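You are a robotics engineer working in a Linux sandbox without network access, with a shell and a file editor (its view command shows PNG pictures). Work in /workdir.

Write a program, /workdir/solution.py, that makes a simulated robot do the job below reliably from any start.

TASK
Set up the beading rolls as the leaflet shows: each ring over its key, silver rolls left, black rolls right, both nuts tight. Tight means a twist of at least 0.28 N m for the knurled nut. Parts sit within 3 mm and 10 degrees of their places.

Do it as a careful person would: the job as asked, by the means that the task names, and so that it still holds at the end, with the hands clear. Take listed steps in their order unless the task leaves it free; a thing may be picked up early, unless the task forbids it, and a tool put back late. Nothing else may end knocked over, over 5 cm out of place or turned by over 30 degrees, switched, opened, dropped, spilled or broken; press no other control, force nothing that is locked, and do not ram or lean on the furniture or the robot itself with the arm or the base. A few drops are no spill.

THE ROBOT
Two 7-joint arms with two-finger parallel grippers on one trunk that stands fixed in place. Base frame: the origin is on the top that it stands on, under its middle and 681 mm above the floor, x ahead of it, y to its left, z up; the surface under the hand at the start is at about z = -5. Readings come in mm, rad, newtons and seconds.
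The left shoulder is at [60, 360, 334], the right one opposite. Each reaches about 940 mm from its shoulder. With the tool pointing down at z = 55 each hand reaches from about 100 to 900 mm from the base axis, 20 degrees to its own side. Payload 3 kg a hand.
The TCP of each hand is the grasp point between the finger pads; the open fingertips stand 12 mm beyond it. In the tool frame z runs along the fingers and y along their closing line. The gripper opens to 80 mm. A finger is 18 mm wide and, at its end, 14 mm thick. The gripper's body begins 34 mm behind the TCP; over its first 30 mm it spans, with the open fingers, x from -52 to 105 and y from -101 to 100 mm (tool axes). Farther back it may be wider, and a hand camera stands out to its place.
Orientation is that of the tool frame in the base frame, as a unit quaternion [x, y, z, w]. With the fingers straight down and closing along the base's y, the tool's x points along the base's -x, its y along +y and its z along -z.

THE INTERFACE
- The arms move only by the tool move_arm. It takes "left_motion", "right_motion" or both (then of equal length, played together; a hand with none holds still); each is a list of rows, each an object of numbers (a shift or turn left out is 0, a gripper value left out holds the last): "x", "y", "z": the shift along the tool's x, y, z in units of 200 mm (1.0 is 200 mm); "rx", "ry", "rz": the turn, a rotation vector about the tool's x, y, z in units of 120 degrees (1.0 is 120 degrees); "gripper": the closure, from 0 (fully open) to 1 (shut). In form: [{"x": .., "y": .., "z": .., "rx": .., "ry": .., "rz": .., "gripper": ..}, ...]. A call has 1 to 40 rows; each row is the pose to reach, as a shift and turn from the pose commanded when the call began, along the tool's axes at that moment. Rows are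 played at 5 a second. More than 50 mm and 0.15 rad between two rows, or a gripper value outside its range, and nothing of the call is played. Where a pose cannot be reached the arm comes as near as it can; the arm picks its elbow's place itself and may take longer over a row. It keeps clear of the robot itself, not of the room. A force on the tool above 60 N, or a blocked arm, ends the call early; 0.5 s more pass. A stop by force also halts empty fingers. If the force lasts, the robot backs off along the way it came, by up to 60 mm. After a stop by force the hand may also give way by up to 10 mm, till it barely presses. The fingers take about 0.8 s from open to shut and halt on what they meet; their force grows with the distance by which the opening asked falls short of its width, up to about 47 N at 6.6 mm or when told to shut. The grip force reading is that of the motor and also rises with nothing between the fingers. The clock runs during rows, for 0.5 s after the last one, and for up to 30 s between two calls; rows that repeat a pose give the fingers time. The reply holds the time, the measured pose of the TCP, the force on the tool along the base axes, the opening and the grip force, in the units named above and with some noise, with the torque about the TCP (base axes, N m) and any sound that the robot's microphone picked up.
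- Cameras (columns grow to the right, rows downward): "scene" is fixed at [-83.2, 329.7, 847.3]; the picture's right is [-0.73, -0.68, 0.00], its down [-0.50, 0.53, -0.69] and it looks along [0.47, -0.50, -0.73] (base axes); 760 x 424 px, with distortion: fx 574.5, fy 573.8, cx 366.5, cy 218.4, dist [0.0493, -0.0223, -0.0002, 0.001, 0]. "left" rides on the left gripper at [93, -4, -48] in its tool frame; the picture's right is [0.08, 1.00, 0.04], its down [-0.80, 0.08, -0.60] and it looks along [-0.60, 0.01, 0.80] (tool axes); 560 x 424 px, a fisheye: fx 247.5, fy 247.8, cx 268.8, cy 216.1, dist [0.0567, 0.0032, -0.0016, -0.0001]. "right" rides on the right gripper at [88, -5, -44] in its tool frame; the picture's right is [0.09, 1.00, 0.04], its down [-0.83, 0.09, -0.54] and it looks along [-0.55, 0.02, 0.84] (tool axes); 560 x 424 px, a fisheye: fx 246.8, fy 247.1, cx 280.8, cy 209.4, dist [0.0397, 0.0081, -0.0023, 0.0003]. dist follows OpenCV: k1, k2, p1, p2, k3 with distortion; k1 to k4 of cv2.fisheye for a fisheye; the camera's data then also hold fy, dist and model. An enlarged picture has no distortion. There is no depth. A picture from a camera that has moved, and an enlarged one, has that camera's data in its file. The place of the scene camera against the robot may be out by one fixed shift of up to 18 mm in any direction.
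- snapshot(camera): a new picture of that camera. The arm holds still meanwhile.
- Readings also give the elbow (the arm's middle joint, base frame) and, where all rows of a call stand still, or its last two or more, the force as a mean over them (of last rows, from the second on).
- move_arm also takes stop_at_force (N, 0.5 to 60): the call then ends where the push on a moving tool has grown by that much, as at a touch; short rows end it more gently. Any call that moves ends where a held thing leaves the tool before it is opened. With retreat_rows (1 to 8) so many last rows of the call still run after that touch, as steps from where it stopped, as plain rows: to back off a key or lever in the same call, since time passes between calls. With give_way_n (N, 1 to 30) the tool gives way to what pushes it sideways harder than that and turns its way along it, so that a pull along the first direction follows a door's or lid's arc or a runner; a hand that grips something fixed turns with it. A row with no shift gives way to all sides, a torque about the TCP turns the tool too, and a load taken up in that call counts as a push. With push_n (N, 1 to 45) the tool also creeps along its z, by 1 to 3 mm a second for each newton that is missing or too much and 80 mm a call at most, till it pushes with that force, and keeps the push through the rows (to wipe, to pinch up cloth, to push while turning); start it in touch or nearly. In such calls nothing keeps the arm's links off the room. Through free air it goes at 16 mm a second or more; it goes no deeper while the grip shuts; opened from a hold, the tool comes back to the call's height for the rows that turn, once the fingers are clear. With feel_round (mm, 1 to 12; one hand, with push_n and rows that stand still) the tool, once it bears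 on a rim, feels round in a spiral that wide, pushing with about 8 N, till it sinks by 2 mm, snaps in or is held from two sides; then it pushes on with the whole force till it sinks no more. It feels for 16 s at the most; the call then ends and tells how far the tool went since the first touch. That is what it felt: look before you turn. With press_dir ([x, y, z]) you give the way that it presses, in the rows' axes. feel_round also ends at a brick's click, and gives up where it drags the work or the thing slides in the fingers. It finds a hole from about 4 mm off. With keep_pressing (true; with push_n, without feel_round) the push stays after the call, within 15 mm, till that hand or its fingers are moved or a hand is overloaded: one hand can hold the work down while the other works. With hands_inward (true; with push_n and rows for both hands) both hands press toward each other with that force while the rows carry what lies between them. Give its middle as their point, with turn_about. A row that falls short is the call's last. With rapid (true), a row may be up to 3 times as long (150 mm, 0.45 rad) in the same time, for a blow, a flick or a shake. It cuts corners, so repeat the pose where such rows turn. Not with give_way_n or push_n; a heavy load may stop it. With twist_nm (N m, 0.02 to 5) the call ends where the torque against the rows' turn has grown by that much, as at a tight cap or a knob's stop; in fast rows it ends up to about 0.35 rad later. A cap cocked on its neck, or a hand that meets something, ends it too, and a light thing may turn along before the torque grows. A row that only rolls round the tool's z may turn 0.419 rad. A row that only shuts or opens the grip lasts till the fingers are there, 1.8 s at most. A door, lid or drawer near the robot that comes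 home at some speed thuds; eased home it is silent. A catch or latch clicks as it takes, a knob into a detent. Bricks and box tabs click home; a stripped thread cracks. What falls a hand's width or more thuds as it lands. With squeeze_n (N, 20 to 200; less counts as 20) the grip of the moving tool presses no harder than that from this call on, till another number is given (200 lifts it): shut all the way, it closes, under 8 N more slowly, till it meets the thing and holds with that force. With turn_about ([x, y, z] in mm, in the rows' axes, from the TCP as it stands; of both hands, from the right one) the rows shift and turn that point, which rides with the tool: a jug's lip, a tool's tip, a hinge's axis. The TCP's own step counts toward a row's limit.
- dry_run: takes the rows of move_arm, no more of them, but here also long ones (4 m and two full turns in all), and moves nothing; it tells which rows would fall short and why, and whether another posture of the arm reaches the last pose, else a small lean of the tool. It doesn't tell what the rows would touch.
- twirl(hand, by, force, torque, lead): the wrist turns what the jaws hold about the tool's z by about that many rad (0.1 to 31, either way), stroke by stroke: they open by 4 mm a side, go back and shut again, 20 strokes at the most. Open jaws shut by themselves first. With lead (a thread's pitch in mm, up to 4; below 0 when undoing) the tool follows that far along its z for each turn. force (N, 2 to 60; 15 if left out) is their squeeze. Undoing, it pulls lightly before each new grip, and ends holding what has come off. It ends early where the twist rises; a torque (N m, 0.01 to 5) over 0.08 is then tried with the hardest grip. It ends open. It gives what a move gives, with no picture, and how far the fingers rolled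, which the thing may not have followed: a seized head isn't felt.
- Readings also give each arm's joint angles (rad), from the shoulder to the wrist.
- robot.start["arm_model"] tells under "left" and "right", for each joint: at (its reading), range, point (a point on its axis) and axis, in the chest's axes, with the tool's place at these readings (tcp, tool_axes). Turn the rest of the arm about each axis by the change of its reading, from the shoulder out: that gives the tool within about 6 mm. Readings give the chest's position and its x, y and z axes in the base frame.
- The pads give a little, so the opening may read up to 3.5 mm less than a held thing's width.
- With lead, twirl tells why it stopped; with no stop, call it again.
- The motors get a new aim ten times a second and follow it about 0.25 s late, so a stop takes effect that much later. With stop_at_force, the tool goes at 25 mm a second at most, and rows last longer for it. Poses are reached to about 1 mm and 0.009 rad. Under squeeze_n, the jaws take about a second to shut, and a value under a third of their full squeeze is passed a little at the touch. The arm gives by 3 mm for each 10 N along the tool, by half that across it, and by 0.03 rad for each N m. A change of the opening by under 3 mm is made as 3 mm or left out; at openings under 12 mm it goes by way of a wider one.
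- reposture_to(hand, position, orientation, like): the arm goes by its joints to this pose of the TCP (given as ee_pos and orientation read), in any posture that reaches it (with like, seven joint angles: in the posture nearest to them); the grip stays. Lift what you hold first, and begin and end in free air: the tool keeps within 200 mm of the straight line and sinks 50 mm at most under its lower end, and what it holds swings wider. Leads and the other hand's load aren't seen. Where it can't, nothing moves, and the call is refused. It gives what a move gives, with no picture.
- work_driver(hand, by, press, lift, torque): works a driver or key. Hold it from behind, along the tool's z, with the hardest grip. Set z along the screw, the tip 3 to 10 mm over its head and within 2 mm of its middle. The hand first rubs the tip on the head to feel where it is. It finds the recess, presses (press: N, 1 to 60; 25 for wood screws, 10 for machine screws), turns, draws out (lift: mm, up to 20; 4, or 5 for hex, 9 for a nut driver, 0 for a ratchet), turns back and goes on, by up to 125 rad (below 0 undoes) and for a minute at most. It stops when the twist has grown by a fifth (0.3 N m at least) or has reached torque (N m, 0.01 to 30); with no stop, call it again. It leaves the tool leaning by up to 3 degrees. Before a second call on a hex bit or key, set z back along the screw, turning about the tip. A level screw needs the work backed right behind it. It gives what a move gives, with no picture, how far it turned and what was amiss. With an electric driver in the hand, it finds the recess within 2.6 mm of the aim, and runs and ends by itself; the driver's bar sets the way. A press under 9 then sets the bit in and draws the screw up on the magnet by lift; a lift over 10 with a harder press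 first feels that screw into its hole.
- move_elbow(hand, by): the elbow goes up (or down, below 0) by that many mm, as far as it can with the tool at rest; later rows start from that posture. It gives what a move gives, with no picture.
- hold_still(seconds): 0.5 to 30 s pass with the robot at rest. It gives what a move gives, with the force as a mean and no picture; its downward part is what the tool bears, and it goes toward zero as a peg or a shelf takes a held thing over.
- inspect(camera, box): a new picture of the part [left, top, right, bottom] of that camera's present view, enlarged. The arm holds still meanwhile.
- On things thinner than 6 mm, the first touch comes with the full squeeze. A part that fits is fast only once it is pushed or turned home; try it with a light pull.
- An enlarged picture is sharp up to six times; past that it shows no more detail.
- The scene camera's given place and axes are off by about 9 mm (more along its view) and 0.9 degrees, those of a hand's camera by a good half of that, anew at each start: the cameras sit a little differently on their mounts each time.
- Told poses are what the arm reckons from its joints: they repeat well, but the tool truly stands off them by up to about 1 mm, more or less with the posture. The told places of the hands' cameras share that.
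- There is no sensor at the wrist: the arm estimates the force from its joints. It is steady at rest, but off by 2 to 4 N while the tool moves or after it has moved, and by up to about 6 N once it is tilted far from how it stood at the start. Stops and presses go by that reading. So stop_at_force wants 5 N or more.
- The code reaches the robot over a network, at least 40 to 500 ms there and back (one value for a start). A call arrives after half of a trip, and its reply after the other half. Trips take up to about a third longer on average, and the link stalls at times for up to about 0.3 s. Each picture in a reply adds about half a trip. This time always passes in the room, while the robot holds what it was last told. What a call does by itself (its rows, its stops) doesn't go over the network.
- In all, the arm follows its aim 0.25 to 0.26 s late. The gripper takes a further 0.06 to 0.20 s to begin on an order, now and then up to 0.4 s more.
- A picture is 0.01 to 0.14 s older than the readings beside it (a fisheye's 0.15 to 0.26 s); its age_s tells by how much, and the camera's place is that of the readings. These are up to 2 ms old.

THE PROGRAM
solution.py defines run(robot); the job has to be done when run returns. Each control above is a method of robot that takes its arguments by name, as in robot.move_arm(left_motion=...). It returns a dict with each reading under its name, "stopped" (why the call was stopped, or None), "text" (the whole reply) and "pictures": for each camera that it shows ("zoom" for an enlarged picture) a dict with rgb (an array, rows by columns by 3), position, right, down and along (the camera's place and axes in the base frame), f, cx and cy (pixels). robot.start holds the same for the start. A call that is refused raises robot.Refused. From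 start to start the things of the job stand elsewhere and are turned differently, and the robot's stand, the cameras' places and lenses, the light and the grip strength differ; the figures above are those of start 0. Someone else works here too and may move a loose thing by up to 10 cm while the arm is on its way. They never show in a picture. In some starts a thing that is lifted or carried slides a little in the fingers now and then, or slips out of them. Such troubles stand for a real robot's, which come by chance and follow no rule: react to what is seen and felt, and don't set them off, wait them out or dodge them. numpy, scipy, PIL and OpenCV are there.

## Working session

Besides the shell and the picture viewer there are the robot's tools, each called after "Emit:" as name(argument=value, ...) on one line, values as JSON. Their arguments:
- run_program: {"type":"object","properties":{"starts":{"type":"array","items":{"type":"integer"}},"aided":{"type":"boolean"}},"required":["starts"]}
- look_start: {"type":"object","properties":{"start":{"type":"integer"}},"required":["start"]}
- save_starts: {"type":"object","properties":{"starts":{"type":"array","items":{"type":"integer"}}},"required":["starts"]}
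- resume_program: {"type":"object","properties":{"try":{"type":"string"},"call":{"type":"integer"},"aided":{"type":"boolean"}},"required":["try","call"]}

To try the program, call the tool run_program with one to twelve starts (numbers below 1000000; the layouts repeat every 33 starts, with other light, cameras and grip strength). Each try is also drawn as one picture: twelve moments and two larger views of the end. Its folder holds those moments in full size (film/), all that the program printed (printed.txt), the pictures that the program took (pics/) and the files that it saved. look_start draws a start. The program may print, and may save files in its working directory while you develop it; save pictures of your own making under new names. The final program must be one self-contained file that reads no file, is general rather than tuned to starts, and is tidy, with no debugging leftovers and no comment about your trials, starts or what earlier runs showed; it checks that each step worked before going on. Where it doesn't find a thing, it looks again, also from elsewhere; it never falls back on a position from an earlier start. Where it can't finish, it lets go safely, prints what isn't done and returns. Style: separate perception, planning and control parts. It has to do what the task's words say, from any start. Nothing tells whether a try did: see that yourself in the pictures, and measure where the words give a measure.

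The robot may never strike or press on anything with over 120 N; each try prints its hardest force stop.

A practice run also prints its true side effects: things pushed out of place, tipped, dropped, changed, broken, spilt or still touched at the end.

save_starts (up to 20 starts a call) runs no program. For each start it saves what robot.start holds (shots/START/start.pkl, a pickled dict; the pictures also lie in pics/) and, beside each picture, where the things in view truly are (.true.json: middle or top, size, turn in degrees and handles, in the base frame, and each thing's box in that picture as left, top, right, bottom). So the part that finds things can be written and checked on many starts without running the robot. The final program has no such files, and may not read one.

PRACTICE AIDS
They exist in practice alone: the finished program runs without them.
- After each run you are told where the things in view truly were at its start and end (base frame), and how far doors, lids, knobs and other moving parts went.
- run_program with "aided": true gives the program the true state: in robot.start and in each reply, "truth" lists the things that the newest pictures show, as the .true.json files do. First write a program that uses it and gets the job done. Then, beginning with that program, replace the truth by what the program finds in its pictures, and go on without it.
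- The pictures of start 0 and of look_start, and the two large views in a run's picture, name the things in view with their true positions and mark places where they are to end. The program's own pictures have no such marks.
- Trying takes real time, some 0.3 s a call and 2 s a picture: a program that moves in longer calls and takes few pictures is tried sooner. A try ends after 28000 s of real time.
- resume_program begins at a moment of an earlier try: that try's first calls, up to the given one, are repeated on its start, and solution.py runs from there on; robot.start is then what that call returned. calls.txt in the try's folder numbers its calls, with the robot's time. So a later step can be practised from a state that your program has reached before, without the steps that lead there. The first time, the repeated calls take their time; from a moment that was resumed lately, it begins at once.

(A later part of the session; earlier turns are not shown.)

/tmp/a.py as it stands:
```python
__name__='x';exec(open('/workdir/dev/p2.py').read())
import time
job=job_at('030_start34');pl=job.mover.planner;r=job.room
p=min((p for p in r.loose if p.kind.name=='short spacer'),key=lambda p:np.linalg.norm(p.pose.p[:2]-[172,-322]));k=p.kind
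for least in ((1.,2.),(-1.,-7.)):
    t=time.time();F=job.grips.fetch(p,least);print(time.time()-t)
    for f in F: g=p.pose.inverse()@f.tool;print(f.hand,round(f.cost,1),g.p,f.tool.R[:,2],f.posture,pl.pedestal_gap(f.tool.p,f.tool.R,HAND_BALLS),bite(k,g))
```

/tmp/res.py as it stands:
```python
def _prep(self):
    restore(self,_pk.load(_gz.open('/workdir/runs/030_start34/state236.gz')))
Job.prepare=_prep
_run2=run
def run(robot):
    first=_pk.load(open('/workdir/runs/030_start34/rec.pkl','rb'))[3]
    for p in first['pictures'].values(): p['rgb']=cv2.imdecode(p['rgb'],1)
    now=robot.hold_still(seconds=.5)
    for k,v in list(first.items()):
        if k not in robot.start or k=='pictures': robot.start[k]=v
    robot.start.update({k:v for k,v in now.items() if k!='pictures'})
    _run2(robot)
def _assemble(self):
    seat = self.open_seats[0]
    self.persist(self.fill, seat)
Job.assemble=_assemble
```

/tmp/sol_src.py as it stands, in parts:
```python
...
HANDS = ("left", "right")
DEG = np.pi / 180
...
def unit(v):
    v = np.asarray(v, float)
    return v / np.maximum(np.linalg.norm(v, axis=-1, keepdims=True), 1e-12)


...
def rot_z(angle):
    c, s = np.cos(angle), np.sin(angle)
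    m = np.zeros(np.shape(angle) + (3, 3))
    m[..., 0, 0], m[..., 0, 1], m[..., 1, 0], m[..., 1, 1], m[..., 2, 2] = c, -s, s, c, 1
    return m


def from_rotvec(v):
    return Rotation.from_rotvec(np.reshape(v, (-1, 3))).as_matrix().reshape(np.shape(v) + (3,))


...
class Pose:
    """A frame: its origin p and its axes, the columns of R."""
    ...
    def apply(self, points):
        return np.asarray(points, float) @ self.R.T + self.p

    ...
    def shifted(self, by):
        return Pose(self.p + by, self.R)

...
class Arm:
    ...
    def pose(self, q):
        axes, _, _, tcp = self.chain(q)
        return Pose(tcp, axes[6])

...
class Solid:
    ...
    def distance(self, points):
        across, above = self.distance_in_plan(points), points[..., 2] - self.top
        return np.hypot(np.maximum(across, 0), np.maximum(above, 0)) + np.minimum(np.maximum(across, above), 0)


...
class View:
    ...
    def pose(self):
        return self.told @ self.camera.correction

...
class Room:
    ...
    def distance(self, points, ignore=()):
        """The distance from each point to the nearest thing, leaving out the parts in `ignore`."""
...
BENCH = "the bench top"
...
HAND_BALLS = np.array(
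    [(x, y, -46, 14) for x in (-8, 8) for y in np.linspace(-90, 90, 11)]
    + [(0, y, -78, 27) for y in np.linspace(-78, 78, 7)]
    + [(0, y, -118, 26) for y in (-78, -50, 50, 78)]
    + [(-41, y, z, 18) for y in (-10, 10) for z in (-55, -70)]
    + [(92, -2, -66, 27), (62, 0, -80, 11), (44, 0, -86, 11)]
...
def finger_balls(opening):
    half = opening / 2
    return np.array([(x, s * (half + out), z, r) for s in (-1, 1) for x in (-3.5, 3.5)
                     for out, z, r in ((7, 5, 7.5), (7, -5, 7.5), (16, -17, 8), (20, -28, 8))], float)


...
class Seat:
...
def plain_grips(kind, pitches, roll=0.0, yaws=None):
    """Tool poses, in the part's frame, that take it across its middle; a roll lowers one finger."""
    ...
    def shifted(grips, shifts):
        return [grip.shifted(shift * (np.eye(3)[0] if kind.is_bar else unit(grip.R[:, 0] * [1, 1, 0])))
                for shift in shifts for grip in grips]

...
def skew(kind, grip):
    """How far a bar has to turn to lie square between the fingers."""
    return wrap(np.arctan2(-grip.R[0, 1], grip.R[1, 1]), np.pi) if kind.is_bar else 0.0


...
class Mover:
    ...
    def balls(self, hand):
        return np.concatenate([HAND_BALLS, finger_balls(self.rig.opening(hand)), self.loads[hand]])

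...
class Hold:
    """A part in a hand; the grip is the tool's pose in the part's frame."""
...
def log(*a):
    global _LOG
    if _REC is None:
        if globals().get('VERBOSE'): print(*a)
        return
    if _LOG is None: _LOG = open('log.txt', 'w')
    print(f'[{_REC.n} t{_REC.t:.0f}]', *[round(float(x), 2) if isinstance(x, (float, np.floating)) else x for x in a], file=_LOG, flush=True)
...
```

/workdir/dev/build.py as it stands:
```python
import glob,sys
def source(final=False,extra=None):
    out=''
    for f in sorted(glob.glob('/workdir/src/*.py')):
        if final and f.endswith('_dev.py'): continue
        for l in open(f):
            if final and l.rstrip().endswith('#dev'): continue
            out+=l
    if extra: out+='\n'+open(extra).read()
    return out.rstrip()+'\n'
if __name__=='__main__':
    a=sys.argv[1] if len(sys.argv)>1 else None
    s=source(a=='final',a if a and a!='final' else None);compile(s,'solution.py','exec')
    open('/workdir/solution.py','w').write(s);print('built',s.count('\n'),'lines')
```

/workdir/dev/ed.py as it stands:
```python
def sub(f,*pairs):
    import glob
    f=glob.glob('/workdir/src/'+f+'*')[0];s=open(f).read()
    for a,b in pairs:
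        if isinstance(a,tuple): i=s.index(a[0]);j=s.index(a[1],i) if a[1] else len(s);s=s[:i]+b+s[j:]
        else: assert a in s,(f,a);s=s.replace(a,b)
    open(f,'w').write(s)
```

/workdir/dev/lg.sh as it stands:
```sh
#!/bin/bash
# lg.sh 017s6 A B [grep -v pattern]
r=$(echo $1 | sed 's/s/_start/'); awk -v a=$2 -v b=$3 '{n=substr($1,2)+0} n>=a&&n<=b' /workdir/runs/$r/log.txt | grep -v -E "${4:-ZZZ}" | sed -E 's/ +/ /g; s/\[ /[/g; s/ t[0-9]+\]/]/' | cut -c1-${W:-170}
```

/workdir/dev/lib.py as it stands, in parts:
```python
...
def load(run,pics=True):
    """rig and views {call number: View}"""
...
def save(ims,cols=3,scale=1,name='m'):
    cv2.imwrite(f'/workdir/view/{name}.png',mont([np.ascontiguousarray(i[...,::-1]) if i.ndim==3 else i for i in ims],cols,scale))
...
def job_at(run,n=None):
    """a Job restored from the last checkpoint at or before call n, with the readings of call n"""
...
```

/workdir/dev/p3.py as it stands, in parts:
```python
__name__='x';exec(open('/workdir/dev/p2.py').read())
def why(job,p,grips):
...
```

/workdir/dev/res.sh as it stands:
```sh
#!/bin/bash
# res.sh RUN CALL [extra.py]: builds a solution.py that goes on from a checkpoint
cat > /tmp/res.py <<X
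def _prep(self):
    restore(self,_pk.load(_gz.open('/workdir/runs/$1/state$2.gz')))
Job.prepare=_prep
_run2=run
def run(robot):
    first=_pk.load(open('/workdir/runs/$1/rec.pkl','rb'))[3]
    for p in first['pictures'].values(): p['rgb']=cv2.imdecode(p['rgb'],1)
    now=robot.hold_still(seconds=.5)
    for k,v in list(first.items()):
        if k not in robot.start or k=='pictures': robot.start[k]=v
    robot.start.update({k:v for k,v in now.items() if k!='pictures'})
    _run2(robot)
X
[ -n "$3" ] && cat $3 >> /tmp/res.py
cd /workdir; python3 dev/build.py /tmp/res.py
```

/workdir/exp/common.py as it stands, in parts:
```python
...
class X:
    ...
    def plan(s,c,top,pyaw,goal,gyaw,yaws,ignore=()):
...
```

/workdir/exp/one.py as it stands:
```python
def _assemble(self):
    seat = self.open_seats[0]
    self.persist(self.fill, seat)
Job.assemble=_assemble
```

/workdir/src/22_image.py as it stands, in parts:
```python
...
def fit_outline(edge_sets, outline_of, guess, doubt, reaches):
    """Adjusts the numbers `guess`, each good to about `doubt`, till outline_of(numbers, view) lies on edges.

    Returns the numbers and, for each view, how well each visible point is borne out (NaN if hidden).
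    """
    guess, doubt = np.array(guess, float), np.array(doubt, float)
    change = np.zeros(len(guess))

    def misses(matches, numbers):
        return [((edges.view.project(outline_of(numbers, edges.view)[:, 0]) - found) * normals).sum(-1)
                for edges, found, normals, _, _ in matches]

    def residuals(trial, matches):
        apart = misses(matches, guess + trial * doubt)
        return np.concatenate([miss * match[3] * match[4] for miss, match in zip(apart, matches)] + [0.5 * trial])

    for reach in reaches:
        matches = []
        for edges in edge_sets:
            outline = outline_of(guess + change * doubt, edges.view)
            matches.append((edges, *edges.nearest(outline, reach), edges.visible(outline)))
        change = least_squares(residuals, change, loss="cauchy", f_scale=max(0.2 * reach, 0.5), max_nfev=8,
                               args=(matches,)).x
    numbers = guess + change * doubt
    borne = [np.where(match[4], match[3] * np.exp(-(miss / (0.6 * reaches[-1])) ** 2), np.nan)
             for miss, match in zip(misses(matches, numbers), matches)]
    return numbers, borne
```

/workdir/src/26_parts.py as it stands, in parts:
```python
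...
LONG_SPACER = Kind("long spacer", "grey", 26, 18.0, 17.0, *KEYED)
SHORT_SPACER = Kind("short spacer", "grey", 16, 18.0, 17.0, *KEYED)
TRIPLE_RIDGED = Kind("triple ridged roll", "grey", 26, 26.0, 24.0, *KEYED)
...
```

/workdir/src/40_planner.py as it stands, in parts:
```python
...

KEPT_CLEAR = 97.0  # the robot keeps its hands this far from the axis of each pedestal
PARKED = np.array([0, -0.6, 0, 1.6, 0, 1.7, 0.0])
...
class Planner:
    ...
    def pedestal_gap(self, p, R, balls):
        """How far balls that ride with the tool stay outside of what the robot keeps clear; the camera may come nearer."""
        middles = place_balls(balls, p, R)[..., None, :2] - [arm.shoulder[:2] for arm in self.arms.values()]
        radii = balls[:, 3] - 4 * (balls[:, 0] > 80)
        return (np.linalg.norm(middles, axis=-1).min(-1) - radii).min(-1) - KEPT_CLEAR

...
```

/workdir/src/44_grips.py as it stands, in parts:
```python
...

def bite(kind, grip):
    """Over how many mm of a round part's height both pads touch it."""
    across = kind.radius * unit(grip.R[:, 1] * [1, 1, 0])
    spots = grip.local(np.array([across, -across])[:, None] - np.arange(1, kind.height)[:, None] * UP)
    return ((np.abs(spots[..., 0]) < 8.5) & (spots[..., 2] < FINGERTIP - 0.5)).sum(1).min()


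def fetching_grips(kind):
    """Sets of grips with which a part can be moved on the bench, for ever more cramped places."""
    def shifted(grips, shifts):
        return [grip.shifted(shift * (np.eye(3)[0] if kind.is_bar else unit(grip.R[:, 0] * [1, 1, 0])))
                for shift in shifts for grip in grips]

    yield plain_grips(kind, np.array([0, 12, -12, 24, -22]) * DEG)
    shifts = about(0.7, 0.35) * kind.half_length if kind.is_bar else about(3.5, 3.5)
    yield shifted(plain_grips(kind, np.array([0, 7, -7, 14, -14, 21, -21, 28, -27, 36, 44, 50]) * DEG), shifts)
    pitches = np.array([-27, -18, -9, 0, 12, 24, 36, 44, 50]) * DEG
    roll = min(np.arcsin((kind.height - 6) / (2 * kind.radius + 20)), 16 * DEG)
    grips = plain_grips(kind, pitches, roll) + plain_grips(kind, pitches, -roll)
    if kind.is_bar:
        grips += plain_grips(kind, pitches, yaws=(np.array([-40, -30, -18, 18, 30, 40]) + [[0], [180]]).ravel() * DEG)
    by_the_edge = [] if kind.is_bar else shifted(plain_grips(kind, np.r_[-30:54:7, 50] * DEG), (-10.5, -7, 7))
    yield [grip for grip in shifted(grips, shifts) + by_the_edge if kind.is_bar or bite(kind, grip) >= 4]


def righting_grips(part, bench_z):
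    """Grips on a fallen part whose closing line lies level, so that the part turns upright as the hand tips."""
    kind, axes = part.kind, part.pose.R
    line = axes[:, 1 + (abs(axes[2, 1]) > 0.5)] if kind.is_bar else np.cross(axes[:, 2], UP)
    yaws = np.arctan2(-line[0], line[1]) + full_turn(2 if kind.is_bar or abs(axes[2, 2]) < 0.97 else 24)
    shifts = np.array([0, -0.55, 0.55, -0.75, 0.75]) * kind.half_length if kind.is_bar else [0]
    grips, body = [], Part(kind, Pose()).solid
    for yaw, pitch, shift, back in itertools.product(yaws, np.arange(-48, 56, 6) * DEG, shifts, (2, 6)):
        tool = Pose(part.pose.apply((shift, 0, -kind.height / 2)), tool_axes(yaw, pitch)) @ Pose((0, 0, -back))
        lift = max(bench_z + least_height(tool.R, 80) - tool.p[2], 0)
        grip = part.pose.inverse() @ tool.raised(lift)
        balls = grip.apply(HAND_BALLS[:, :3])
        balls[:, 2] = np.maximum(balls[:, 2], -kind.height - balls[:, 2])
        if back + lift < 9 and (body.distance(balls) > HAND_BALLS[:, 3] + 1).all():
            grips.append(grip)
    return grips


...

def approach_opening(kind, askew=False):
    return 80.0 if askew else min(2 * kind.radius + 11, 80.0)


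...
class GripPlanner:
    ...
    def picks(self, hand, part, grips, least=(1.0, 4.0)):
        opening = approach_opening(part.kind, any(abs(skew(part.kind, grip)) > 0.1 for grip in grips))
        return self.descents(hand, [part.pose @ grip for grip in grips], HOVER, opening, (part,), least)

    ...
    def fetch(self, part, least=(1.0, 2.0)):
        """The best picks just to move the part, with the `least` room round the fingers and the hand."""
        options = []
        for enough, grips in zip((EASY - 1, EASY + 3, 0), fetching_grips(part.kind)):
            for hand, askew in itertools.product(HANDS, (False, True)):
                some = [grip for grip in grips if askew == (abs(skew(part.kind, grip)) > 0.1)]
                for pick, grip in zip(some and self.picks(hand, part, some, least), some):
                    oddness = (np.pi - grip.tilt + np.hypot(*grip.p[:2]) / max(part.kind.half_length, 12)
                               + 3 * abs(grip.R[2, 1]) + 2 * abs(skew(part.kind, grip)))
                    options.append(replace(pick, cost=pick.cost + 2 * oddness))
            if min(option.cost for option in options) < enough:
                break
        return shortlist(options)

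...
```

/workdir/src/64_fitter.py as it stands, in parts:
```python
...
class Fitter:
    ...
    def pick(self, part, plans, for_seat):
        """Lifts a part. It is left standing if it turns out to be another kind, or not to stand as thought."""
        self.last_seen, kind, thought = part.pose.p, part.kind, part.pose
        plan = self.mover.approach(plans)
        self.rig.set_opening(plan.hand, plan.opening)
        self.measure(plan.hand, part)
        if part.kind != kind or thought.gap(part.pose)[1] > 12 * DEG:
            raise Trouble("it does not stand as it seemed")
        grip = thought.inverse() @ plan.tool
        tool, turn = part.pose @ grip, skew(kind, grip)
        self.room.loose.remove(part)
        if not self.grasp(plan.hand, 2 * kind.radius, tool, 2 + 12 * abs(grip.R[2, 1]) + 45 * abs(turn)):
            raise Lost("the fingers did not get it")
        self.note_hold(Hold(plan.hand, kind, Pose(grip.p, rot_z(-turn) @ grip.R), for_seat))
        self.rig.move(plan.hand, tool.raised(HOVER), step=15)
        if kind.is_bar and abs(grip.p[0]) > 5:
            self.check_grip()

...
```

```bash
cd /workdir && python3 dev/build.py >/dev/null; cat > /tmp/an5.py <<'EOF'
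__name__='x';exec(open('/workdir/dev/p2.py').read())
job=job_at('030_start34');pl=job.mover.planner;r=job.room
part=min((p for p in r.loose if p.kind.name=='short spacer'),key=lambda p:np.linalg.norm(p.pose.p[:2]-[172,-322]))
res=pickle.load(open('/workdir/runs/033_start34/orc.pkl','rb'))
S=pl.arms['right'].shoulder
G={'palm':slice(0,22),'mid':slice(22,29),'top':slice(29,33),'box':slice(33,37),'cam':slice(37,40),'l7':slice(40,44),'fing':slice(44,None)}
BB=np.concatenate([HAND_BALLS,finger_balls(80)])
ok=np.array(['in reach' in t or 'another posture' in t for *_,t in res]);T=[Pose(p,from_rotvec(rv)) for h,p,rv,t in res];B=np.array([t.apply(BB[:,:3]) for t in T])
D=np.linalg.norm((B-S)[...,:2],axis=-1)-BB[:,3]
for i in range(0,138,3):
    if ok[i:i+3].any(): print(ok[i:i+3].astype(int),T[i].p,T[i].R[:,2],D[i].min().round(),'room',(r.distance(B[i,:44],(BENCH,part))-BB[:44,3]).min().round())
im=np.full((640,1300,3),255,np.uint8)
for i in range(len(res)):
    j=D[i].argmin();b=B[i,j]-S;ang=np.arctan2(b[1],b[0])/DEG;k=[n for n,s in G.items() if j in range(60)[s]][0];y=int(630-(D[i,j]-82)*14)
    c=(0,150,0) if ok[i] else (255,0,0) if 'body' in res[i][3] else (0,0,255)
    cv2.putText(im,k[0],(int(160+ang*3),y),0,0.45,c,1);cv2.putText(im,k[0],(int(600+B[i,j,2]*2.5),y),0,0.45,c,1)
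for v in range(90,130,10): cv2.line(im,(0,630-(v-82)*14),(1300,630-(v-82)*14),(200,200,200));cv2.putText(im,str(v),(0,630-(v-82)*14),0,0.4,(0,0,0))
for v in range(0,280,50): cv2.putText(im,str(v),(int(600+v*2.5),635),0,0.4,(0,0,0))
save([im],1)
EOF
python3 /tmp/an5.py
```

```text
[0 1 1] [ 183.41 -320.39   13.38] [-0.73 -0.08 -0.68] 88.0 room -18.0
[0 1 1] [ 183.05 -318.59   13.38] [-0.7  -0.2  -0.68] 88.0 room -46.0
[0 1 1] [ 182.39 -316.89   13.38] [-0.66 -0.32 -0.68] 89.0 room -29.0
[0 0 1] [ 181.44 -315.32   13.38] [-0.59 -0.43 -0.68] 89.0 room -20.0
[0 1 1] [ 183.45 -322.22   14.16] [-0.76  0.05 -0.64] 93.0 room -11.0
[1 1 1] [ 183.41 -320.39   14.16] [-0.76 -0.08 -0.64] 94.0 room -21.0
[1 1 1] [ 183.05 -318.59   14.16] [-0.74 -0.21 -0.64] 94.0 room -47.0
[1 1 1] [ 182.39 -316.89   14.16] [-0.69 -0.34 -0.64] 95.0 room -32.0
[0 1 1] [ 181.44 -315.32   14.16] [-0.62 -0.45 -0.64] 95.0 room -31.0
[0 1 1] [ 179.96 -321.99   14.16] [-0.76  0.05 -0.64] 90.0 room -8.0
[0 1 1] [ 179.93 -320.77   14.16] [-0.76 -0.08 -0.64] 90.0 room -22.0
[1 1 1] [ 179.69 -319.57   14.16] [-0.74 -0.21 -0.64] 91.0 room -48.0
[0 1 1] [ 179.25 -318.43   14.16] [-0.69 -0.34 -0.64] 91.0 room -32.0
[0 1 1] [ 178.62 -317.39   14.16] [-0.62 -0.45 -0.64] 91.0 room -28.0
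[0 0 1] [ 179.93 -320.77   15.95] [-0.5  -0.05 -0.87] 99.0 room -26.0
[1 1 1] [ 179.69 -319.57   15.95] [-0.48 -0.14 -0.87] 100.0 room -26.0
[0 0 1] [ 179.25 -318.43   15.95] [-0.45 -0.22 -0.87] 99.0 room -26.0
[0 0 1] [ 178.62 -317.39   15.95] [-0.4  -0.3  -0.87] 98.0 room -26.0
```

View /workdir/view/m.png

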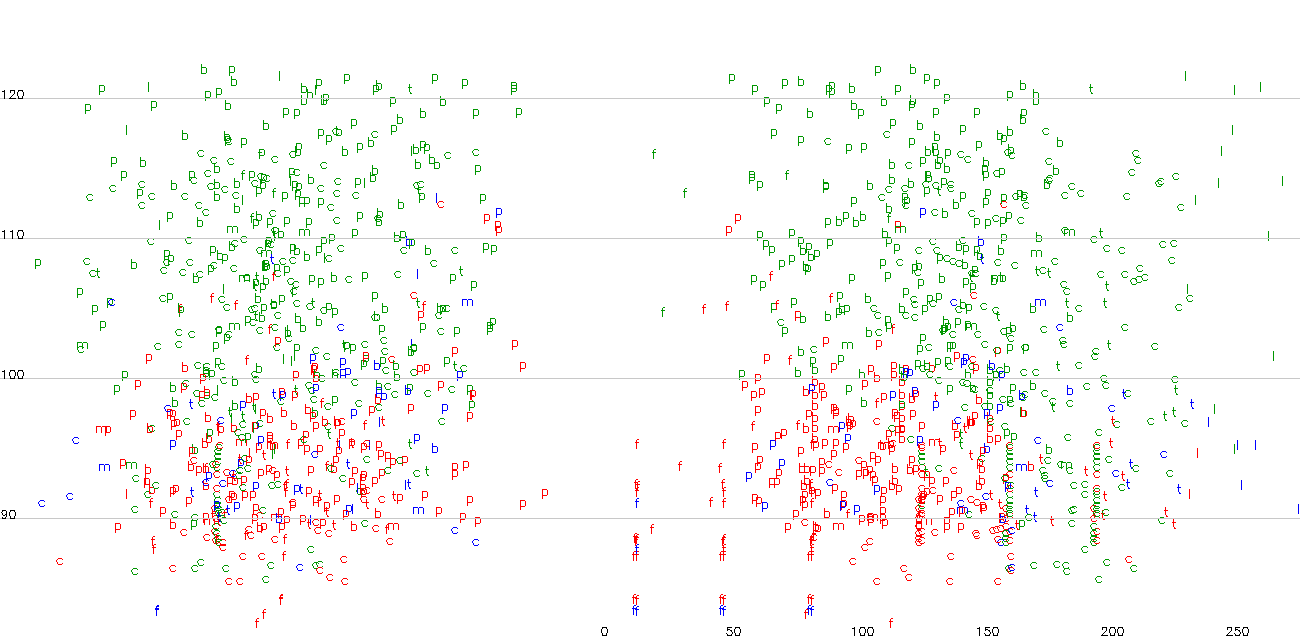

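```bash
cd /workdir && python3 - <<'EOF'
exec(open('/workdir/dev/ed.py').read())
sub('40',("KEPT_CLEAR = 97.0","KEPT_CLEAR = 101.0"),("balls[:, 3] - 4 * (balls","balls[:, 3] - 7 * (balls"))
sub('44',("""    across = kind.radius * unit(grip.R[:, 1] * [1, 1, 0])
""","""    across = kind.radius * closing_line(grip)
"""),
("""def bite(kind, grip):""","""def closing_line(grip):
    return unit(grip.R[:, 1] * [1, 1, 0])


def bite(kind, grip):"""),
(("""    if kind.is_bar:
        grips += plain_grips(kind, pitches, yaws""","""def righting_grips"""),"""    if kind.is_bar:
        grips += plain_grips(kind, pitches, yaws=(np.array([-40, -30, -18, 18, 30, 40]) + [[0], [180]]).ravel() * DEG)
        yield shifted(grips, shifts)
    else:
        by_the_edge = shifted(plain_grips(kind, np.array([-30, -20, 0, 20, 35, 44, 50]) * DEG), (-10, -6, 0, 6))
        aside = [grip.shifted(side * (36 - kind.radius) * closing_line(grip)) for grip in by_the_edge for side in (-1, 0, 1)]
        yield [grip for grip in shifted(grips, shifts) + aside if bite(kind, settled(kind, grip)) >= 4]


"""),
("""def approach_opening(kind, askew=False):
    return 80.0 if askew else min(2 * kind.radius + 11, 80.0)
""","""def moves_part(kind, grip):
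    \"\"\"Whether the fingers, as they shut, turn a bar square or push a round part to their middle.\"\"\"
    return abs(skew(kind, grip)) > 0.1 if kind.is_bar else abs(grip.p @ closing_line(grip)) > 4


def settled(kind, grip):
    \"\"\"What a grip becomes as the fingers shut.\"\"\"
    if kind.is_bar:
        return Pose(grip.p, rot_z(-skew(kind, grip)) @ grip.R)
    return grip.shifted(-closing_line(grip) * (grip.p @ closing_line(grip)) * moves_part(kind, grip))


def approach_opening(kind, wide=False):
    return 80.0 if wide else min(2 * kind.radius + 11, 80.0)
"""),
("any(abs(skew(part.kind, grip)) > 0.1 for grip in grips))","moves_part(part.kind, grips[0]))"),
("""            for hand, askew in itertools.product(HANDS, (False, True)):
                some = [grip for grip in grips if askew == (abs(skew(part.kind, grip)) > 0.1)]
""","""            for hand, moving in itertools.product(HANDS, (False, True)):
                some = [grip for grip in grips if moves_part(part.kind, grip) == moving]
"""))
sub('64',("Hold(plan.hand, kind, Pose(grip.p, rot_z(-turn) @ grip.R), for_seat)","Hold(plan.hand, kind, settled(kind, grip), for_seat)"))
EOF
python3 /tmp/a.py; (python3 dev/p2.py all 0 6 18 19 & python3 dev/p2.py all 20 21 22 32; wait)
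```

```text
5.158858776092529
5.23332142829895
left 13.3 [-6.77 19.19 -0.99] [-0.39 -0.58 -0.72] [0.56 0.97 0.84 1.92 0.3  0.09 1.69] 4.0642210425675245 7
18  | twin grooved roll [ 187 -353] -159 6.3
```

```bash
cd /workdir && dev/res.sh 030_start34 236 exp/one.py
```

```text
built 2991 lines
```

Emit:
resume_program(try="030_start34", call=236)

```text
start 34: the program ran to its end; ended at 433 s after 17 calls; force stops 0; side effects: none; picture: runs/034_start34/film.png
truly, at the start (base frame, mm): long spacer middle [174.0, 33.0, 11.0], turned -126.0 degrees; triple ridged roll middle [389.0, -437.0, 11.0], turned 152.0 degrees; short spacer middle [323.0, 94.0, 6.0], turned 168.0 degrees; twin ridged roll middle [323.0, -23.0, 14.0], turned 74.0 degrees; brass bush middle [497.0, -595.0, 6.0], turned 126.0 degrees; long spacer middle [171.0, -461.0, 11.0], turned -155.0 degrees; triple grooved roll middle [487.0, 28.0, 11.0], turned 39.0 degrees; short spacer middle [172.0, -322.0, 6.0], turned -23.0 degrees; twin grooved roll middle [275.0, -490.0, 14.0], turned -43.0 degrees; brass bush middle [249.0, -43.0, 6.0], turned -24.0 degrees; steady bridge middle [417.0, -663.0, 6.0], turned -1.0 degrees; rim guide middle [425.0, 195.0, 14.0], turned -172.0 degrees; knurled nut middle [120.0, -113.0, 7.0], turned 76.0 degrees; knurled nut middle [366.0, -510.0, 7.0], turned 97.0 degrees; leaflet middle [566.0, -244.0, 143.0], turned -76.0 degrees; cup lid middle [402.0, 355.0, 10.0], turned 44.0 degrees
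truly, at the end (base frame, mm): long spacer middle [333.0, -194.0, 36.0], turned -84.0 degrees; triple ridged roll middle [333.0, -194.0, 66.0], turned -81.0 degrees; short spacer middle [333.0, -194.0, 90.0], turned -84.0 degrees; twin ridged roll middle [323.0, -23.0, 14.0], turned 74.0 degrees; brass bush middle [497.0, -595.0, 6.0], turned 126.0 degrees; long spacer middle [341.0, -267.0, 36.0], turned -82.0 degrees; triple grooved roll middle [340.0, -267.0, 66.0], turned -82.0 degrees; short spacer middle [172.0, -322.0, 6.0], turned -23.0 degrees; twin grooved roll middle [275.0, -490.0, 14.0], turned -43.0 degrees; brass bush middle [249.0, -43.0, 6.0], turned -24.0 degrees; steady bridge middle [417.0, -663.0, 6.0], turned -1.0 degrees; rim guide middle [425.0, 195.0, 14.0], turned -172.0 degrees; knurled nut middle [120.0, -113.0, 7.0], turned 76.0 degrees; knurled nut middle [366.0, -510.0, 7.0], turned 97.0 degrees; leaflet middle [566.0, -244.0, 143.0], turned -76.0 degrees
Not done: right short spacer, left twin ridged roll, right twin grooved roll, left brass bush, right brass bush, steady bridge, left knurled nut, right knurled nut, rim guide - no hand can take it
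```

```bash
cd /workdir && cat > dev/sl.sh <<'EOF'
#!/bin/bash
# sl.sh 017s6 A B [grep -v pattern]: like lg.sh, with dry runs shortened
r=$(echo $1 | sed 's/s/_start/'); awk -v a=$2 -v b=$3 '{n=substr($1,2)+0} n>=a&&n<=b' /workdir/runs/$r/log.txt | sed -E "s/ +/ /g; s/\[ /[/g; s/ t[0-9]+\]/]/; s/the arm would meet the robot's body/BODY/; s/no clear posture reaches the last pose from here/NOPOST/; s/ hand would fall short//; s/it does with the tool turned by/T/; s/rad about the base axes//; s/\{'stopped': 'stopped in//" | awk '/dry_run/{if(++c>1)next} /approach/{c=0} {print}' | grep -v -E "\] fit |${4:-ZZZ}" | cut -c1-${W:-170}
EOF
chmod +x dev/sl.sh; dev/sl.sh 034s34 0 999 "hop|BLOCKED" | head -30
```

```text
[0] approach left [193.27 -323.07 13.49] cost 13.32 [0.56 0.97 0.84 1.92 0.3 0.09 1.69]
[2] way left 10 [[334, -194, 232], [334, -194, 237], [245, -275, 195], [193, -323, 83]] off 0.01 [0.55 0.98 0.85 1.93 0.21 0.09 1.75]
[5] measure short spacer [-0.29 -0.18 0.35] dz 0.35 dyaw 1.14 q 0.85
[6] move_arm {'left hand out of reach, approached as far as the arm can': "row 3 (row 3: BODY; short by 6.0 mm and 0.0 rad)"}
[7] move_arm {'stopped': "stopped in row 2 (left hand): the arm was blocked (hand on the robot's body)"}
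[7] TROUBLE Lost('the fingers did not get it')
[9] way left 16 [[198, -323, 81], [292, -380, 289], [347, -225, 433], [337, -207, 440]] off 0.01 [-0.26 0.18 1.3 1.87 0.57 0.97 1.36]
[12] way right 15 [[396, -360, 769], [396, -360, 769], [283, -214, 314], [283, -214, 314]] off 0.01 [0.16 -0.48 0.41 2.54 0.08 1.66 0.14]
[14] stock short spacer [172.48 -321.91 14.49] -112.67 0.83 (0.86, -4.2, 0.56, 1, 1.0) True
[16] way right 5 [[283, -214, 314], [283, -214, 342], [284, -214, 415], [285, -214, 440]] off 0.01 [0.16 -0.55 0.35 2.26 0.05 1.98 0.1 ]
[16] real 46.67 cpu 26.48
```

```bash
cd /workdir && python3 - <<'EOF'
exec(open('/workdir/dev/ed.py').read())
sub('40',("balls[:, 3] - 7 * (balls[:, 0] > 80)","balls[:, 3] - 7 * (balls[:, 0] > 80) + 6 * (balls[:, 2] > -10)"),
("stay outside of what the robot keeps clear; the camera may come nearer.","stay out of what the robot keeps clear, less so for the camera."))
EOF
python3 dev/build.py
```

```text
built 2974 lines
```

Emit:
run_program(starts=[33,21,22,25,26,27,61,29])

```text
start 33: the program ran to its end; ended at 1117 s after 484 calls; force stops 0; side effects: none; picture: runs/035_start33/film.png
truly, at the start (base frame, mm): long spacer middle [451.0, 178.0, 7.0], turned 20.0 degrees; triple ridged roll middle [467.0, -402.0, 7.0], turned -20.0 degrees; short spacer middle [415.0, -321.0, 3.0], turned 150.0 degrees; twin ridged roll middle [305.0, -292.0, 9.0], turned 5.0 degrees; brass bush middle [281.0, -412.0, 3.0], turned 80.0 degrees; long spacer middle [164.0, -108.0, 7.0], turned 125.0 degrees; triple grooved roll middle [492.0, 98.0, 7.0], turned 103.0 degrees; short spacer middle [151.0, 142.0, 3.0], turned -84.0 degrees; twin grooved roll middle [384.0, 83.0, 9.0], turned -33.0 degrees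; brass bush middle [424.0, -47.0, 3.0], turned -140.0 degrees; steady bridge middle [347.0, -574.0, 3.0], turned 25.0 degrees; rim guide middle [436.0, 255.0, 9.0], turned -34.0 degrees; knurled nut middle [241.0, -163.0, 4.0], turned -114.0 degrees; knurled nut middle [189.0, -378.0, 4.0], turned 69.0 degrees; spray bottle middle [643.0, 244.0, 123.0], turned -114.0 degrees; deionised water jug middle [601.0, -544.0, 124.0], turned -20.0 degrees
truly, at the end (base frame, mm): long spacer middle [330.0, -91.0, 27.0], turned -86.0 degrees; triple ridged roll middle [330.0, -91.0, 51.0], turned -86.0 degrees; short spacer middle [330.0, -90.0, 70.0], turned -86.0 degrees; twin ridged roll middle [330.0, -90.0, 90.0], turned -86.0 degrees; brass bush middle [334.0, -162.0, 111.0], turned -87.0 degrees; triple grooved roll middle [334.0, -162.0, 51.0], turned -87.0 degrees; twin grooved roll middle [334.0, -162.0, 90.0], turned -86.0 degrees; brass bush middle [331.0, -91.0, 111.0], turned -86.0 degrees; steady bridge middle [333.0, -127.0, 126.0], turned 94.0 degrees; rim guide middle [277.0, -129.0, 29.0], turned -87.0 degrees; knurled nut middle [330.0, -91.0, 141.0], turned -178.0 degrees; knurled nut middle [334.0, -162.0, 141.0], turned 52.0 degrees
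The roll set is assembled.

start 21: the program ran to its end; ended at 1071 s after 433 calls; force stops 0; side effects: none; picture: runs/035_start21/film.png
truly, at the start (base frame, mm): long spacer middle [94.0, 53.0, 2.0], turned 70.0 degrees; triple ridged roll middle [307.0, -349.0, 2.0], turned 119.0 degrees; short spacer middle [467.0, 233.0, -2.0], turned -84.0 degrees; twin ridged roll middle [335.0, -240.0, 4.0], turned -101.0 degrees; brass bush middle [181.0, -192.0, -2.0], turned 131.0 degrees; long spacer middle [395.0, 58.0, 2.0], turned -156.0 degrees; triple grooved roll middle [164.0, -255.0, 2.0], turned -4.0 degrees; short spacer middle [423.0, -133.0, -2.0], turned 131.0 degrees; twin grooved roll middle [311.0, 121.0, 4.0], turned 7.0 degrees; brass bush middle [380.0, -39.0, -2.0], turned -49.0 degrees; steady bridge middle [435.0, -429.0, -2.0], turned 105.0 degrees; rim guide middle [214.0, 263.0, 4.0], turned -83.0 degrees; knurled nut middle [239.0, 23.0, -1.0], turned -124.0 degrees; knurled nut middle [552.0, -344.0, -1.0], turned -154.0 degrees; leaflet middle [556.0, -37.0, 104.0], turned -83.0 degrees
truly, at the end (base frame, mm): long spacer middle [307.0, -137.0, 23.0], turned -84.0 degrees; triple ridged roll middle [298.0, -69.0, 47.0], turned -85.0 degrees; short spacer middle [298.0, -68.0, 66.0], turned -83.0 degrees; twin ridged roll middle [298.0, -69.0, 88.0], turned -83.0 degrees; brass bush middle [298.0, -69.0, 109.0], turned -83.0 degrees; long spacer middle [298.0, -69.0, 23.0], turned -83.0 degrees; triple grooved roll middle [306.0, -137.0, 47.0], turned -82.0 degrees; short spacer middle [306.0, -137.0, 66.0], turned -84.0 degrees; twin grooved roll middle [306.0, -137.0, 88.0], turned -83.0 degrees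; brass bush middle [306.0, -137.0, 109.0], turned -83.0 degrees; steady bridge middle [303.0, -102.0, 124.0], turned -83.0 degrees; rim guide middle [249.0, -109.0, 25.0], turned -83.0 degrees; knurled nut middle [307.0, -137.0, 139.0], turned -167.0 degrees; knurled nut middle [299.0, -68.0, 139.0], turned 162.0 degrees; leaflet middle [556.0, -37.0, 104.0], turned -83.0 degrees
The roll set is assembled.

start 22: the program ran to its end; ended at 1287 s after 480 calls; force stops 0; side effects: none; picture: runs/035_start22/film.png
truly, at the start (base frame, mm): long spacer middle [366.0, 22.0, 11.0], turned 42.0 degrees; triple ridged roll middle [182.0, -214.0, 11.0], turned 3.0 degrees; short spacer middle [283.0, -181.0, 6.0], turned 124.0 degrees; twin ridged roll middle [205.0, -77.0, 13.0], turned -10.0 degrees; brass bush middle [356.0, 170.0, 6.0], turned 102.0 degrees; long spacer middle [453.0, -127.0, 11.0], turned -176.0 degrees; triple grooved roll middle [302.0, -251.0, 11.0], turned -96.0 degrees; short spacer middle [204.0, 357.0, 6.0], turned 33.0 degrees; twin grooved roll middle [388.0, -73.0, 13.0], turned -152.0 degrees; brass bush middle [300.0, -88.0, 6.0], turned 60.0 degrees; steady bridge middle [320.0, -351.0, 6.0], turned 53.0 degrees; rim guide middle [400.0, 396.0, 13.0], turned -109.0 degrees; knurled nut middle [313.0, 199.0, 7.0], turned 177.0 degrees; knurled nut middle [135.0, 219.0, 7.0], turned -161.0 degrees; leaflet middle [558.0, 88.0, 119.0], turned -81.0 degrees; plastic cup middle [423.0, -473.0, 45.0], turned -65.0 degrees
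truly, at the end (base frame, mm): long spacer middle [283.0, 64.0, 31.0], turned -83.0 degrees; triple ridged roll middle [282.0, 64.0, 56.0], turned -80.0 degrees; short spacer middle [282.0, 64.0, 75.0], turned -83.0 degrees; twin ridged roll middle [282.0, 64.0, 96.0], turned -83.0 degrees; brass bush middle [282.0, 64.0, 118.0], turned -84.0 degrees; long spacer middle [290.0, -2.0, 31.0], turned -84.0 degrees; triple grooved roll middle [290.0, -2.0, 56.0], turned -83.0 degrees; short spacer middle [291.0, -2.0, 75.0], turned -83.0 degrees; twin grooved roll middle [290.0, -2.0, 96.0], turned -81.0 degrees; brass bush middle [290.0, -2.0, 118.0], turned -83.0 degrees; steady bridge middle [286.0, 31.0, 133.0], turned 97.0 degrees; rim guide middle [236.0, 25.0, 33.0], turned -83.0 degrees; knurled nut middle [283.0, 64.0, 148.0], turned -70.0 degrees; knurled nut middle [290.0, -2.0, 148.0], turned -167.0 degrees; leaflet middle [558.0, 88.0, 119.0], turned -81.0 degrees
The roll set is assembled.

start 25: the program ran to its end; ended at 1059 s after 418 calls; force stops 0; side effects: none; picture: runs/035_start25/film.png
truly, at the start (base frame, mm): long spacer middle [297.0, 146.0, 5.0], turned -29.0 degrees; triple ridged roll middle [300.0, 306.0, 5.0], turned 82.0 degrees; twin ridged roll middle [201.0, -231.0, 7.0], turned -173.0 degrees; brass bush middle [438.0, -182.0, 0.0], turned 41.0 degrees; long spacer middle [474.0, -30.0, 5.0], turned -15.0 degrees; triple grooved roll middle [236.0, -317.0, 5.0], turned 82.0 degrees; short spacer middle [355.0, 139.0, 0.0], turned -19.0 degrees; twin grooved roll middle [183.0, -85.0, 7.0], turned -81.0 degrees; brass bush middle [258.0, 243.0, 0.0], turned -132.0 degrees; steady bridge middle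 [394.0, -362.0, 0.0], turned 143.0 degrees; rim guide middle [180.0, 81.0, 7.0], turned -114.0 degrees; knurled nut middle [383.0, 240.0, 1.0], turned 51.0 degrees; knurled nut middle [452.0, 92.0, 1.0], turned 92.0 degrees; leaflet middle [616.0, -67.0, 128.0], turned -95.0 degrees
truly, at the end (base frame, mm): long spacer middle [330.0, 21.0, 29.0], turned -95.0 degrees; triple ridged roll middle [329.0, 21.0, 57.0], turned -94.0 degrees; short spacer middle [323.0, -58.0, 80.0], turned -95.0 degrees; twin ridged roll middle [329.0, 21.0, 105.0], turned -95.0 degrees; brass bush middle [323.0, -58.0, 129.0], turned -98.0 degrees; long spacer middle [323.0, -58.0, 29.0], turned -94.0 degrees; triple grooved roll middle [322.0, -58.0, 57.0], turned -95.0 degrees; short spacer middle [330.0, 21.0, 80.0], turned -95.0 degrees; twin grooved roll middle [323.0, -58.0, 105.0], turned -95.0 degrees; brass bush middle [330.0, 21.0, 129.0], turned -95.0 degrees; steady bridge middle [326.0, -18.0, 147.0], turned 84.0 degrees; rim guide middle [265.0, -13.0, 31.0], turned -95.0 degrees; knurled nut middle [330.0, 21.0, 165.0], turned 1.0 degrees; knurled nut middle [323.0, -58.0, 165.0], turned 179.0 degrees
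The roll set is assembled.

start 26: the program ran to its end; ended at 1348 s after 482 calls; force stops 0; side effects: none; picture: runs/035_start26/film.png
truly, at the start (base frame, mm): long spacer middle [268.0, 271.0, 6.0], turned -165.0 degrees; triple ridged roll middle [198.0, -219.0, 6.0], turned -116.0 degrees; short spacer middle [464.0, 8.0, 1.0], turned 17.0 degrees; twin ridged roll middle [279.0, -204.0, 8.0], turned -137.0 degrees; brass bush middle [454.0, 393.0, 1.0], turned 134.0 degrees; long spacer middle [166.0, 149.0, 6.0], turned 33.0 degrees; triple grooved roll middle [144.0, 73.0, 6.0], turned 143.0 degrees; short spacer middle [160.0, -29.0, 1.0], turned 72.0 degrees; twin grooved roll middle [303.0, 132.0, 8.0], turned -58.0 degrees; brass bush middle [185.0, -127.0, 1.0], turned 163.0 degrees; steady bridge middle [360.0, -424.0, 1.0], turned -101.0 degrees; rim guide middle [587.0, 318.0, 8.0], turned 111.0 degrees; knurled nut middle [423.0, -138.0, 2.0], turned -10.0 degrees; knurled nut middle [382.0, -252.0, 2.0], turned 108.0 degrees; spray bottle middle [544.0, -499.0, 135.0], turned 39.0 degrees; leaflet middle [634.0, -93.0, 137.0], turned -95.0 degrees
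truly, at the end (base frame, mm): long spacer middle [335.0, -15.0, 28.0], turned -92.0 degrees; triple ridged roll middle [335.0, -15.0, 54.0], turned -90.0 degrees; short spacer middle [334.0, -90.0, 75.0], turned -90.0 degrees; twin ridged roll middle [334.0, -15.0, 97.0], turned -91.0 degrees; brass bush middle [333.0, -90.0, 120.0], turned -91.0 degrees; long spacer middle [334.0, -90.0, 28.0], turned -91.0 degrees; triple grooved roll middle [334.0, -90.0, 54.0], turned -91.0 degrees; short spacer middle [335.0, -14.0, 75.0], turned -91.0 degrees; twin grooved roll middle [333.0, -90.0, 97.0], turned -91.0 degrees; brass bush middle [335.0, -15.0, 120.0], turned -91.0 degrees; steady bridge middle [334.0, -52.0, 136.0], turned 89.0 degrees; rim guide middle [276.0, -51.0, 30.0], turned -91.0 degrees; knurled nut middle [334.0, -90.0, 153.0], turned -120.0 degrees; knurled nut middle [335.0, -15.0, 153.0], turned -62.0 degrees; leaflet middle [634.0, -93.0, 137.0], turned -95.0 degrees
The roll set is assembled.

start 27: the program ran to its end; ended at 1042 s after 399 calls; force stops 0; side effects: none; picture: runs/035_start27/film.png
truly, at the start (base frame, mm): long spacer middle [638.0, 229.0, 13.0], turned 126.0 degrees; triple ridged roll middle [454.0, -259.0, 13.0], turned 62.0 degrees; short spacer middle [558.0, 239.0, 8.0], turned -148.0 degrees; twin ridged roll middle [316.0, 108.0, 15.0], turned 13.0 degrees; brass bush middle [238.0, -243.0, 8.0], turned 164.0 degrees; long spacer middle [556.0, -6.0, 13.0], turned 30.0 degrees; triple grooved roll middle [482.0, 17.0, 13.0], turned -161.0 degrees; short spacer middle [544.0, -312.0, 8.0], turned 148.0 degrees; twin grooved roll middle [244.0, -78.0, 15.0], turned -61.0 degrees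; brass bush middle [490.0, -200.0, 8.0], turned 3.0 degrees; steady bridge middle [414.0, -420.0, 8.0], turned 99.0 degrees; rim guide middle [437.0, 332.0, 15.0], turned 57.0 degrees; knurled nut middle [497.0, -445.0, 9.0], turned -88.0 degrees; knurled nut middle [188.0, 254.0, 9.0], turned -74.0 degrees; leaflet middle [715.0, -64.0, 137.0], turned -86.0 degrees; plastic cup middle [733.0, 374.0, 51.0], turned -84.0 degrees
truly, at the end (base frame, mm): long spacer middle [387.0, -44.0, 37.0], turned -94.0 degrees; triple ridged roll middle [387.0, -43.0, 66.0], turned -93.0 degrees; short spacer middle [387.0, -44.0, 89.0], turned -91.0 degrees; twin ridged roll middle [387.0, -43.0, 114.0], turned -92.0 degrees; brass bush middle [387.0, -43.0, 139.0], turned -95.0 degrees; long spacer middle [386.0, -118.0, 37.0], turned -92.0 degrees; triple grooved roll middle [386.0, -118.0, 66.0], turned -92.0 degrees; short spacer middle [385.0, -118.0, 89.0], turned -92.0 degrees; twin grooved roll middle [386.0, -118.0, 114.0], turned -93.0 degrees; brass bush middle [386.0, -117.0, 139.0], turned -92.0 degrees; steady bridge middle [386.0, -80.0, 157.0], turned -91.0 degrees; rim guide middle [329.0, -80.0, 39.0], turned 89.0 degrees; knurled nut middle [387.0, -43.0, 175.0], turned -47.0 degrees; knurled nut middle [386.0, -117.0, 175.0], turned -66.0 degrees
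The roll set is assembled.

start 61: the program ran to its end; ended at 1411 s after 522 calls; force stops 2, the hardest at 197 N; side effects: none; picture: runs/035_start61/film.png
truly, at the start (base frame, mm): long spacer middle [405.0, -223.0, 7.0], turned -93.0 degrees; triple ridged roll middle [235.0, -393.0, 7.0], turned 93.0 degrees; short spacer middle [374.0, -71.0, 3.0], turned -34.0 degrees; twin ridged roll middle [378.0, 114.0, 9.0], turned 92.0 degrees; brass bush middle [147.0, -14.0, 3.0], turned 57.0 degrees; long spacer middle [427.0, 278.0, 7.0], turned 9.0 degrees; triple grooved roll middle [358.0, 25.0, 7.0], turned -92.0 degrees; short spacer middle [251.0, -128.0, 3.0], turned -71.0 degrees; twin grooved roll middle [331.0, 208.0, 9.0], turned -123.0 degrees; brass bush middle [272.0, -217.0, 3.0], turned -5.0 degrees; steady bridge middle [132.0, -206.0, 3.0], turned 156.0 degrees; rim guide middle [16.0, 127.0, 9.0], turned -89.0 degrees; knurled nut middle [222.0, 222.0, 4.0], turned 16.0 degrees; knurled nut middle [479.0, -311.0, 4.0], turned 15.0 degrees; deionised water jug middle [572.0, 393.0, 126.0], turned 20.0 degrees; leaflet middle [561.0, 11.0, 129.0], turned -89.0 degrees
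truly, at the end (base frame, mm): long spacer middle [276.0, 36.0, 27.0], turned -87.0 degrees; triple ridged roll middle [276.0, 36.0, 50.0], turned 90.0 degrees; short spacer middle [276.0, 36.0, 68.0], turned -90.0 degrees; twin ridged roll middle [276.0, 36.0, 89.0], turned -91.0 degrees; brass bush middle [276.0, -32.0, 109.0], turned -90.0 degrees; long spacer middle [276.0, -32.0, 27.0], turned -90.0 degrees; triple grooved roll middle [276.0, -32.0, 50.0], turned -89.0 degrees; short spacer middle [276.0, -32.0, 68.0], turned -91.0 degrees; twin grooved roll middle [275.0, -32.0, 89.0], turned -90.0 degrees; brass bush middle [276.0, 36.0, 109.0], turned -91.0 degrees; steady bridge middle [276.0, 2.0, 123.0], turned -90.0 degrees; rim guide middle [300.0, -280.0, 9.0], turned -11.0 degrees; knurled nut middle [276.0, -32.0, 138.0], turned -118.0 degrees; knurled nut middle [276.0, 36.0, 138.0], turned -88.0 degrees; spray bottle middle [335.0, -488.0, 125.0], turned -60.0 degrees
Not done: rim guide - no arm gets there

start 29: the program ran to its end; ended at 1163 s after 456 calls; force stops 0; side effects: none; picture: runs/035_start29/film.png
truly, at the start (base frame, mm): long spacer middle [473.0, 333.0, 2.0], turned 41.0 degrees; triple ridged roll middle [81.0, 128.0, 2.0], turned -167.0 degrees; short spacer middle [409.0, -195.0, -2.0], turned -64.0 degrees; twin ridged roll middle [394.0, -136.0, 4.0], turned -117.0 degrees; brass bush middle [225.0, 416.0, -2.0], turned 170.0 degrees; long spacer middle [142.0, -80.0, 2.0], turned -130.0 degrees; triple grooved roll middle [541.0, 243.0, 2.0], turned 58.0 degrees; short spacer middle [273.0, -308.0, -2.0], turned 102.0 degrees; twin grooved roll middle [252.0, -133.0, 4.0], turned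 -108.0 degrees; brass bush middle [218.0, 235.0, -2.0], turned -21.0 degrees; steady bridge middle [468.0, -336.0, -2.0], turned 57.0 degrees; rim guide middle [394.0, 14.0, 4.0], turned 91.0 degrees; knurled nut middle [331.0, 253.0, -1.0], turned -174.0 degrees; knurled nut middle [211.0, -209.0, -1.0], turned -89.0 degrees; leaflet middle [578.0, -52.0, 117.0], turned -88.0 degrees; cup lid middle [458.0, 504.0, 3.0], turned 141.0 degrees
truly, at the end (base frame, mm): long spacer middle [293.0, 36.0, 23.0], turned -90.0 degrees; triple ridged roll middle [292.0, 36.0, 46.0], turned -92.0 degrees; short spacer middle [292.0, -36.0, 66.0], turned -91.0 degrees; twin ridged roll middle [293.0, 36.0, 87.0], turned -90.0 degrees; brass bush middle [292.0, -35.0, 108.0], turned -90.0 degrees; triple grooved roll middle [292.0, -35.0, 46.0], turned -88.0 degrees; twin grooved roll middle [292.0, -35.0, 87.0], turned -90.0 degrees; brass bush middle [292.0, 36.0, 108.0], turned -91.0 degrees; steady bridge middle [293.0, 0.0, 123.0], turned 90.0 degrees; rim guide middle [237.0, 0.0, 24.0], turned 90.0 degrees; knurled nut middle [293.0, 36.0, 138.0], turned 85.0 degrees; knurled nut middle [292.0, -35.0, 138.0], turned -21.0 degrees
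The roll set is assembled.
```

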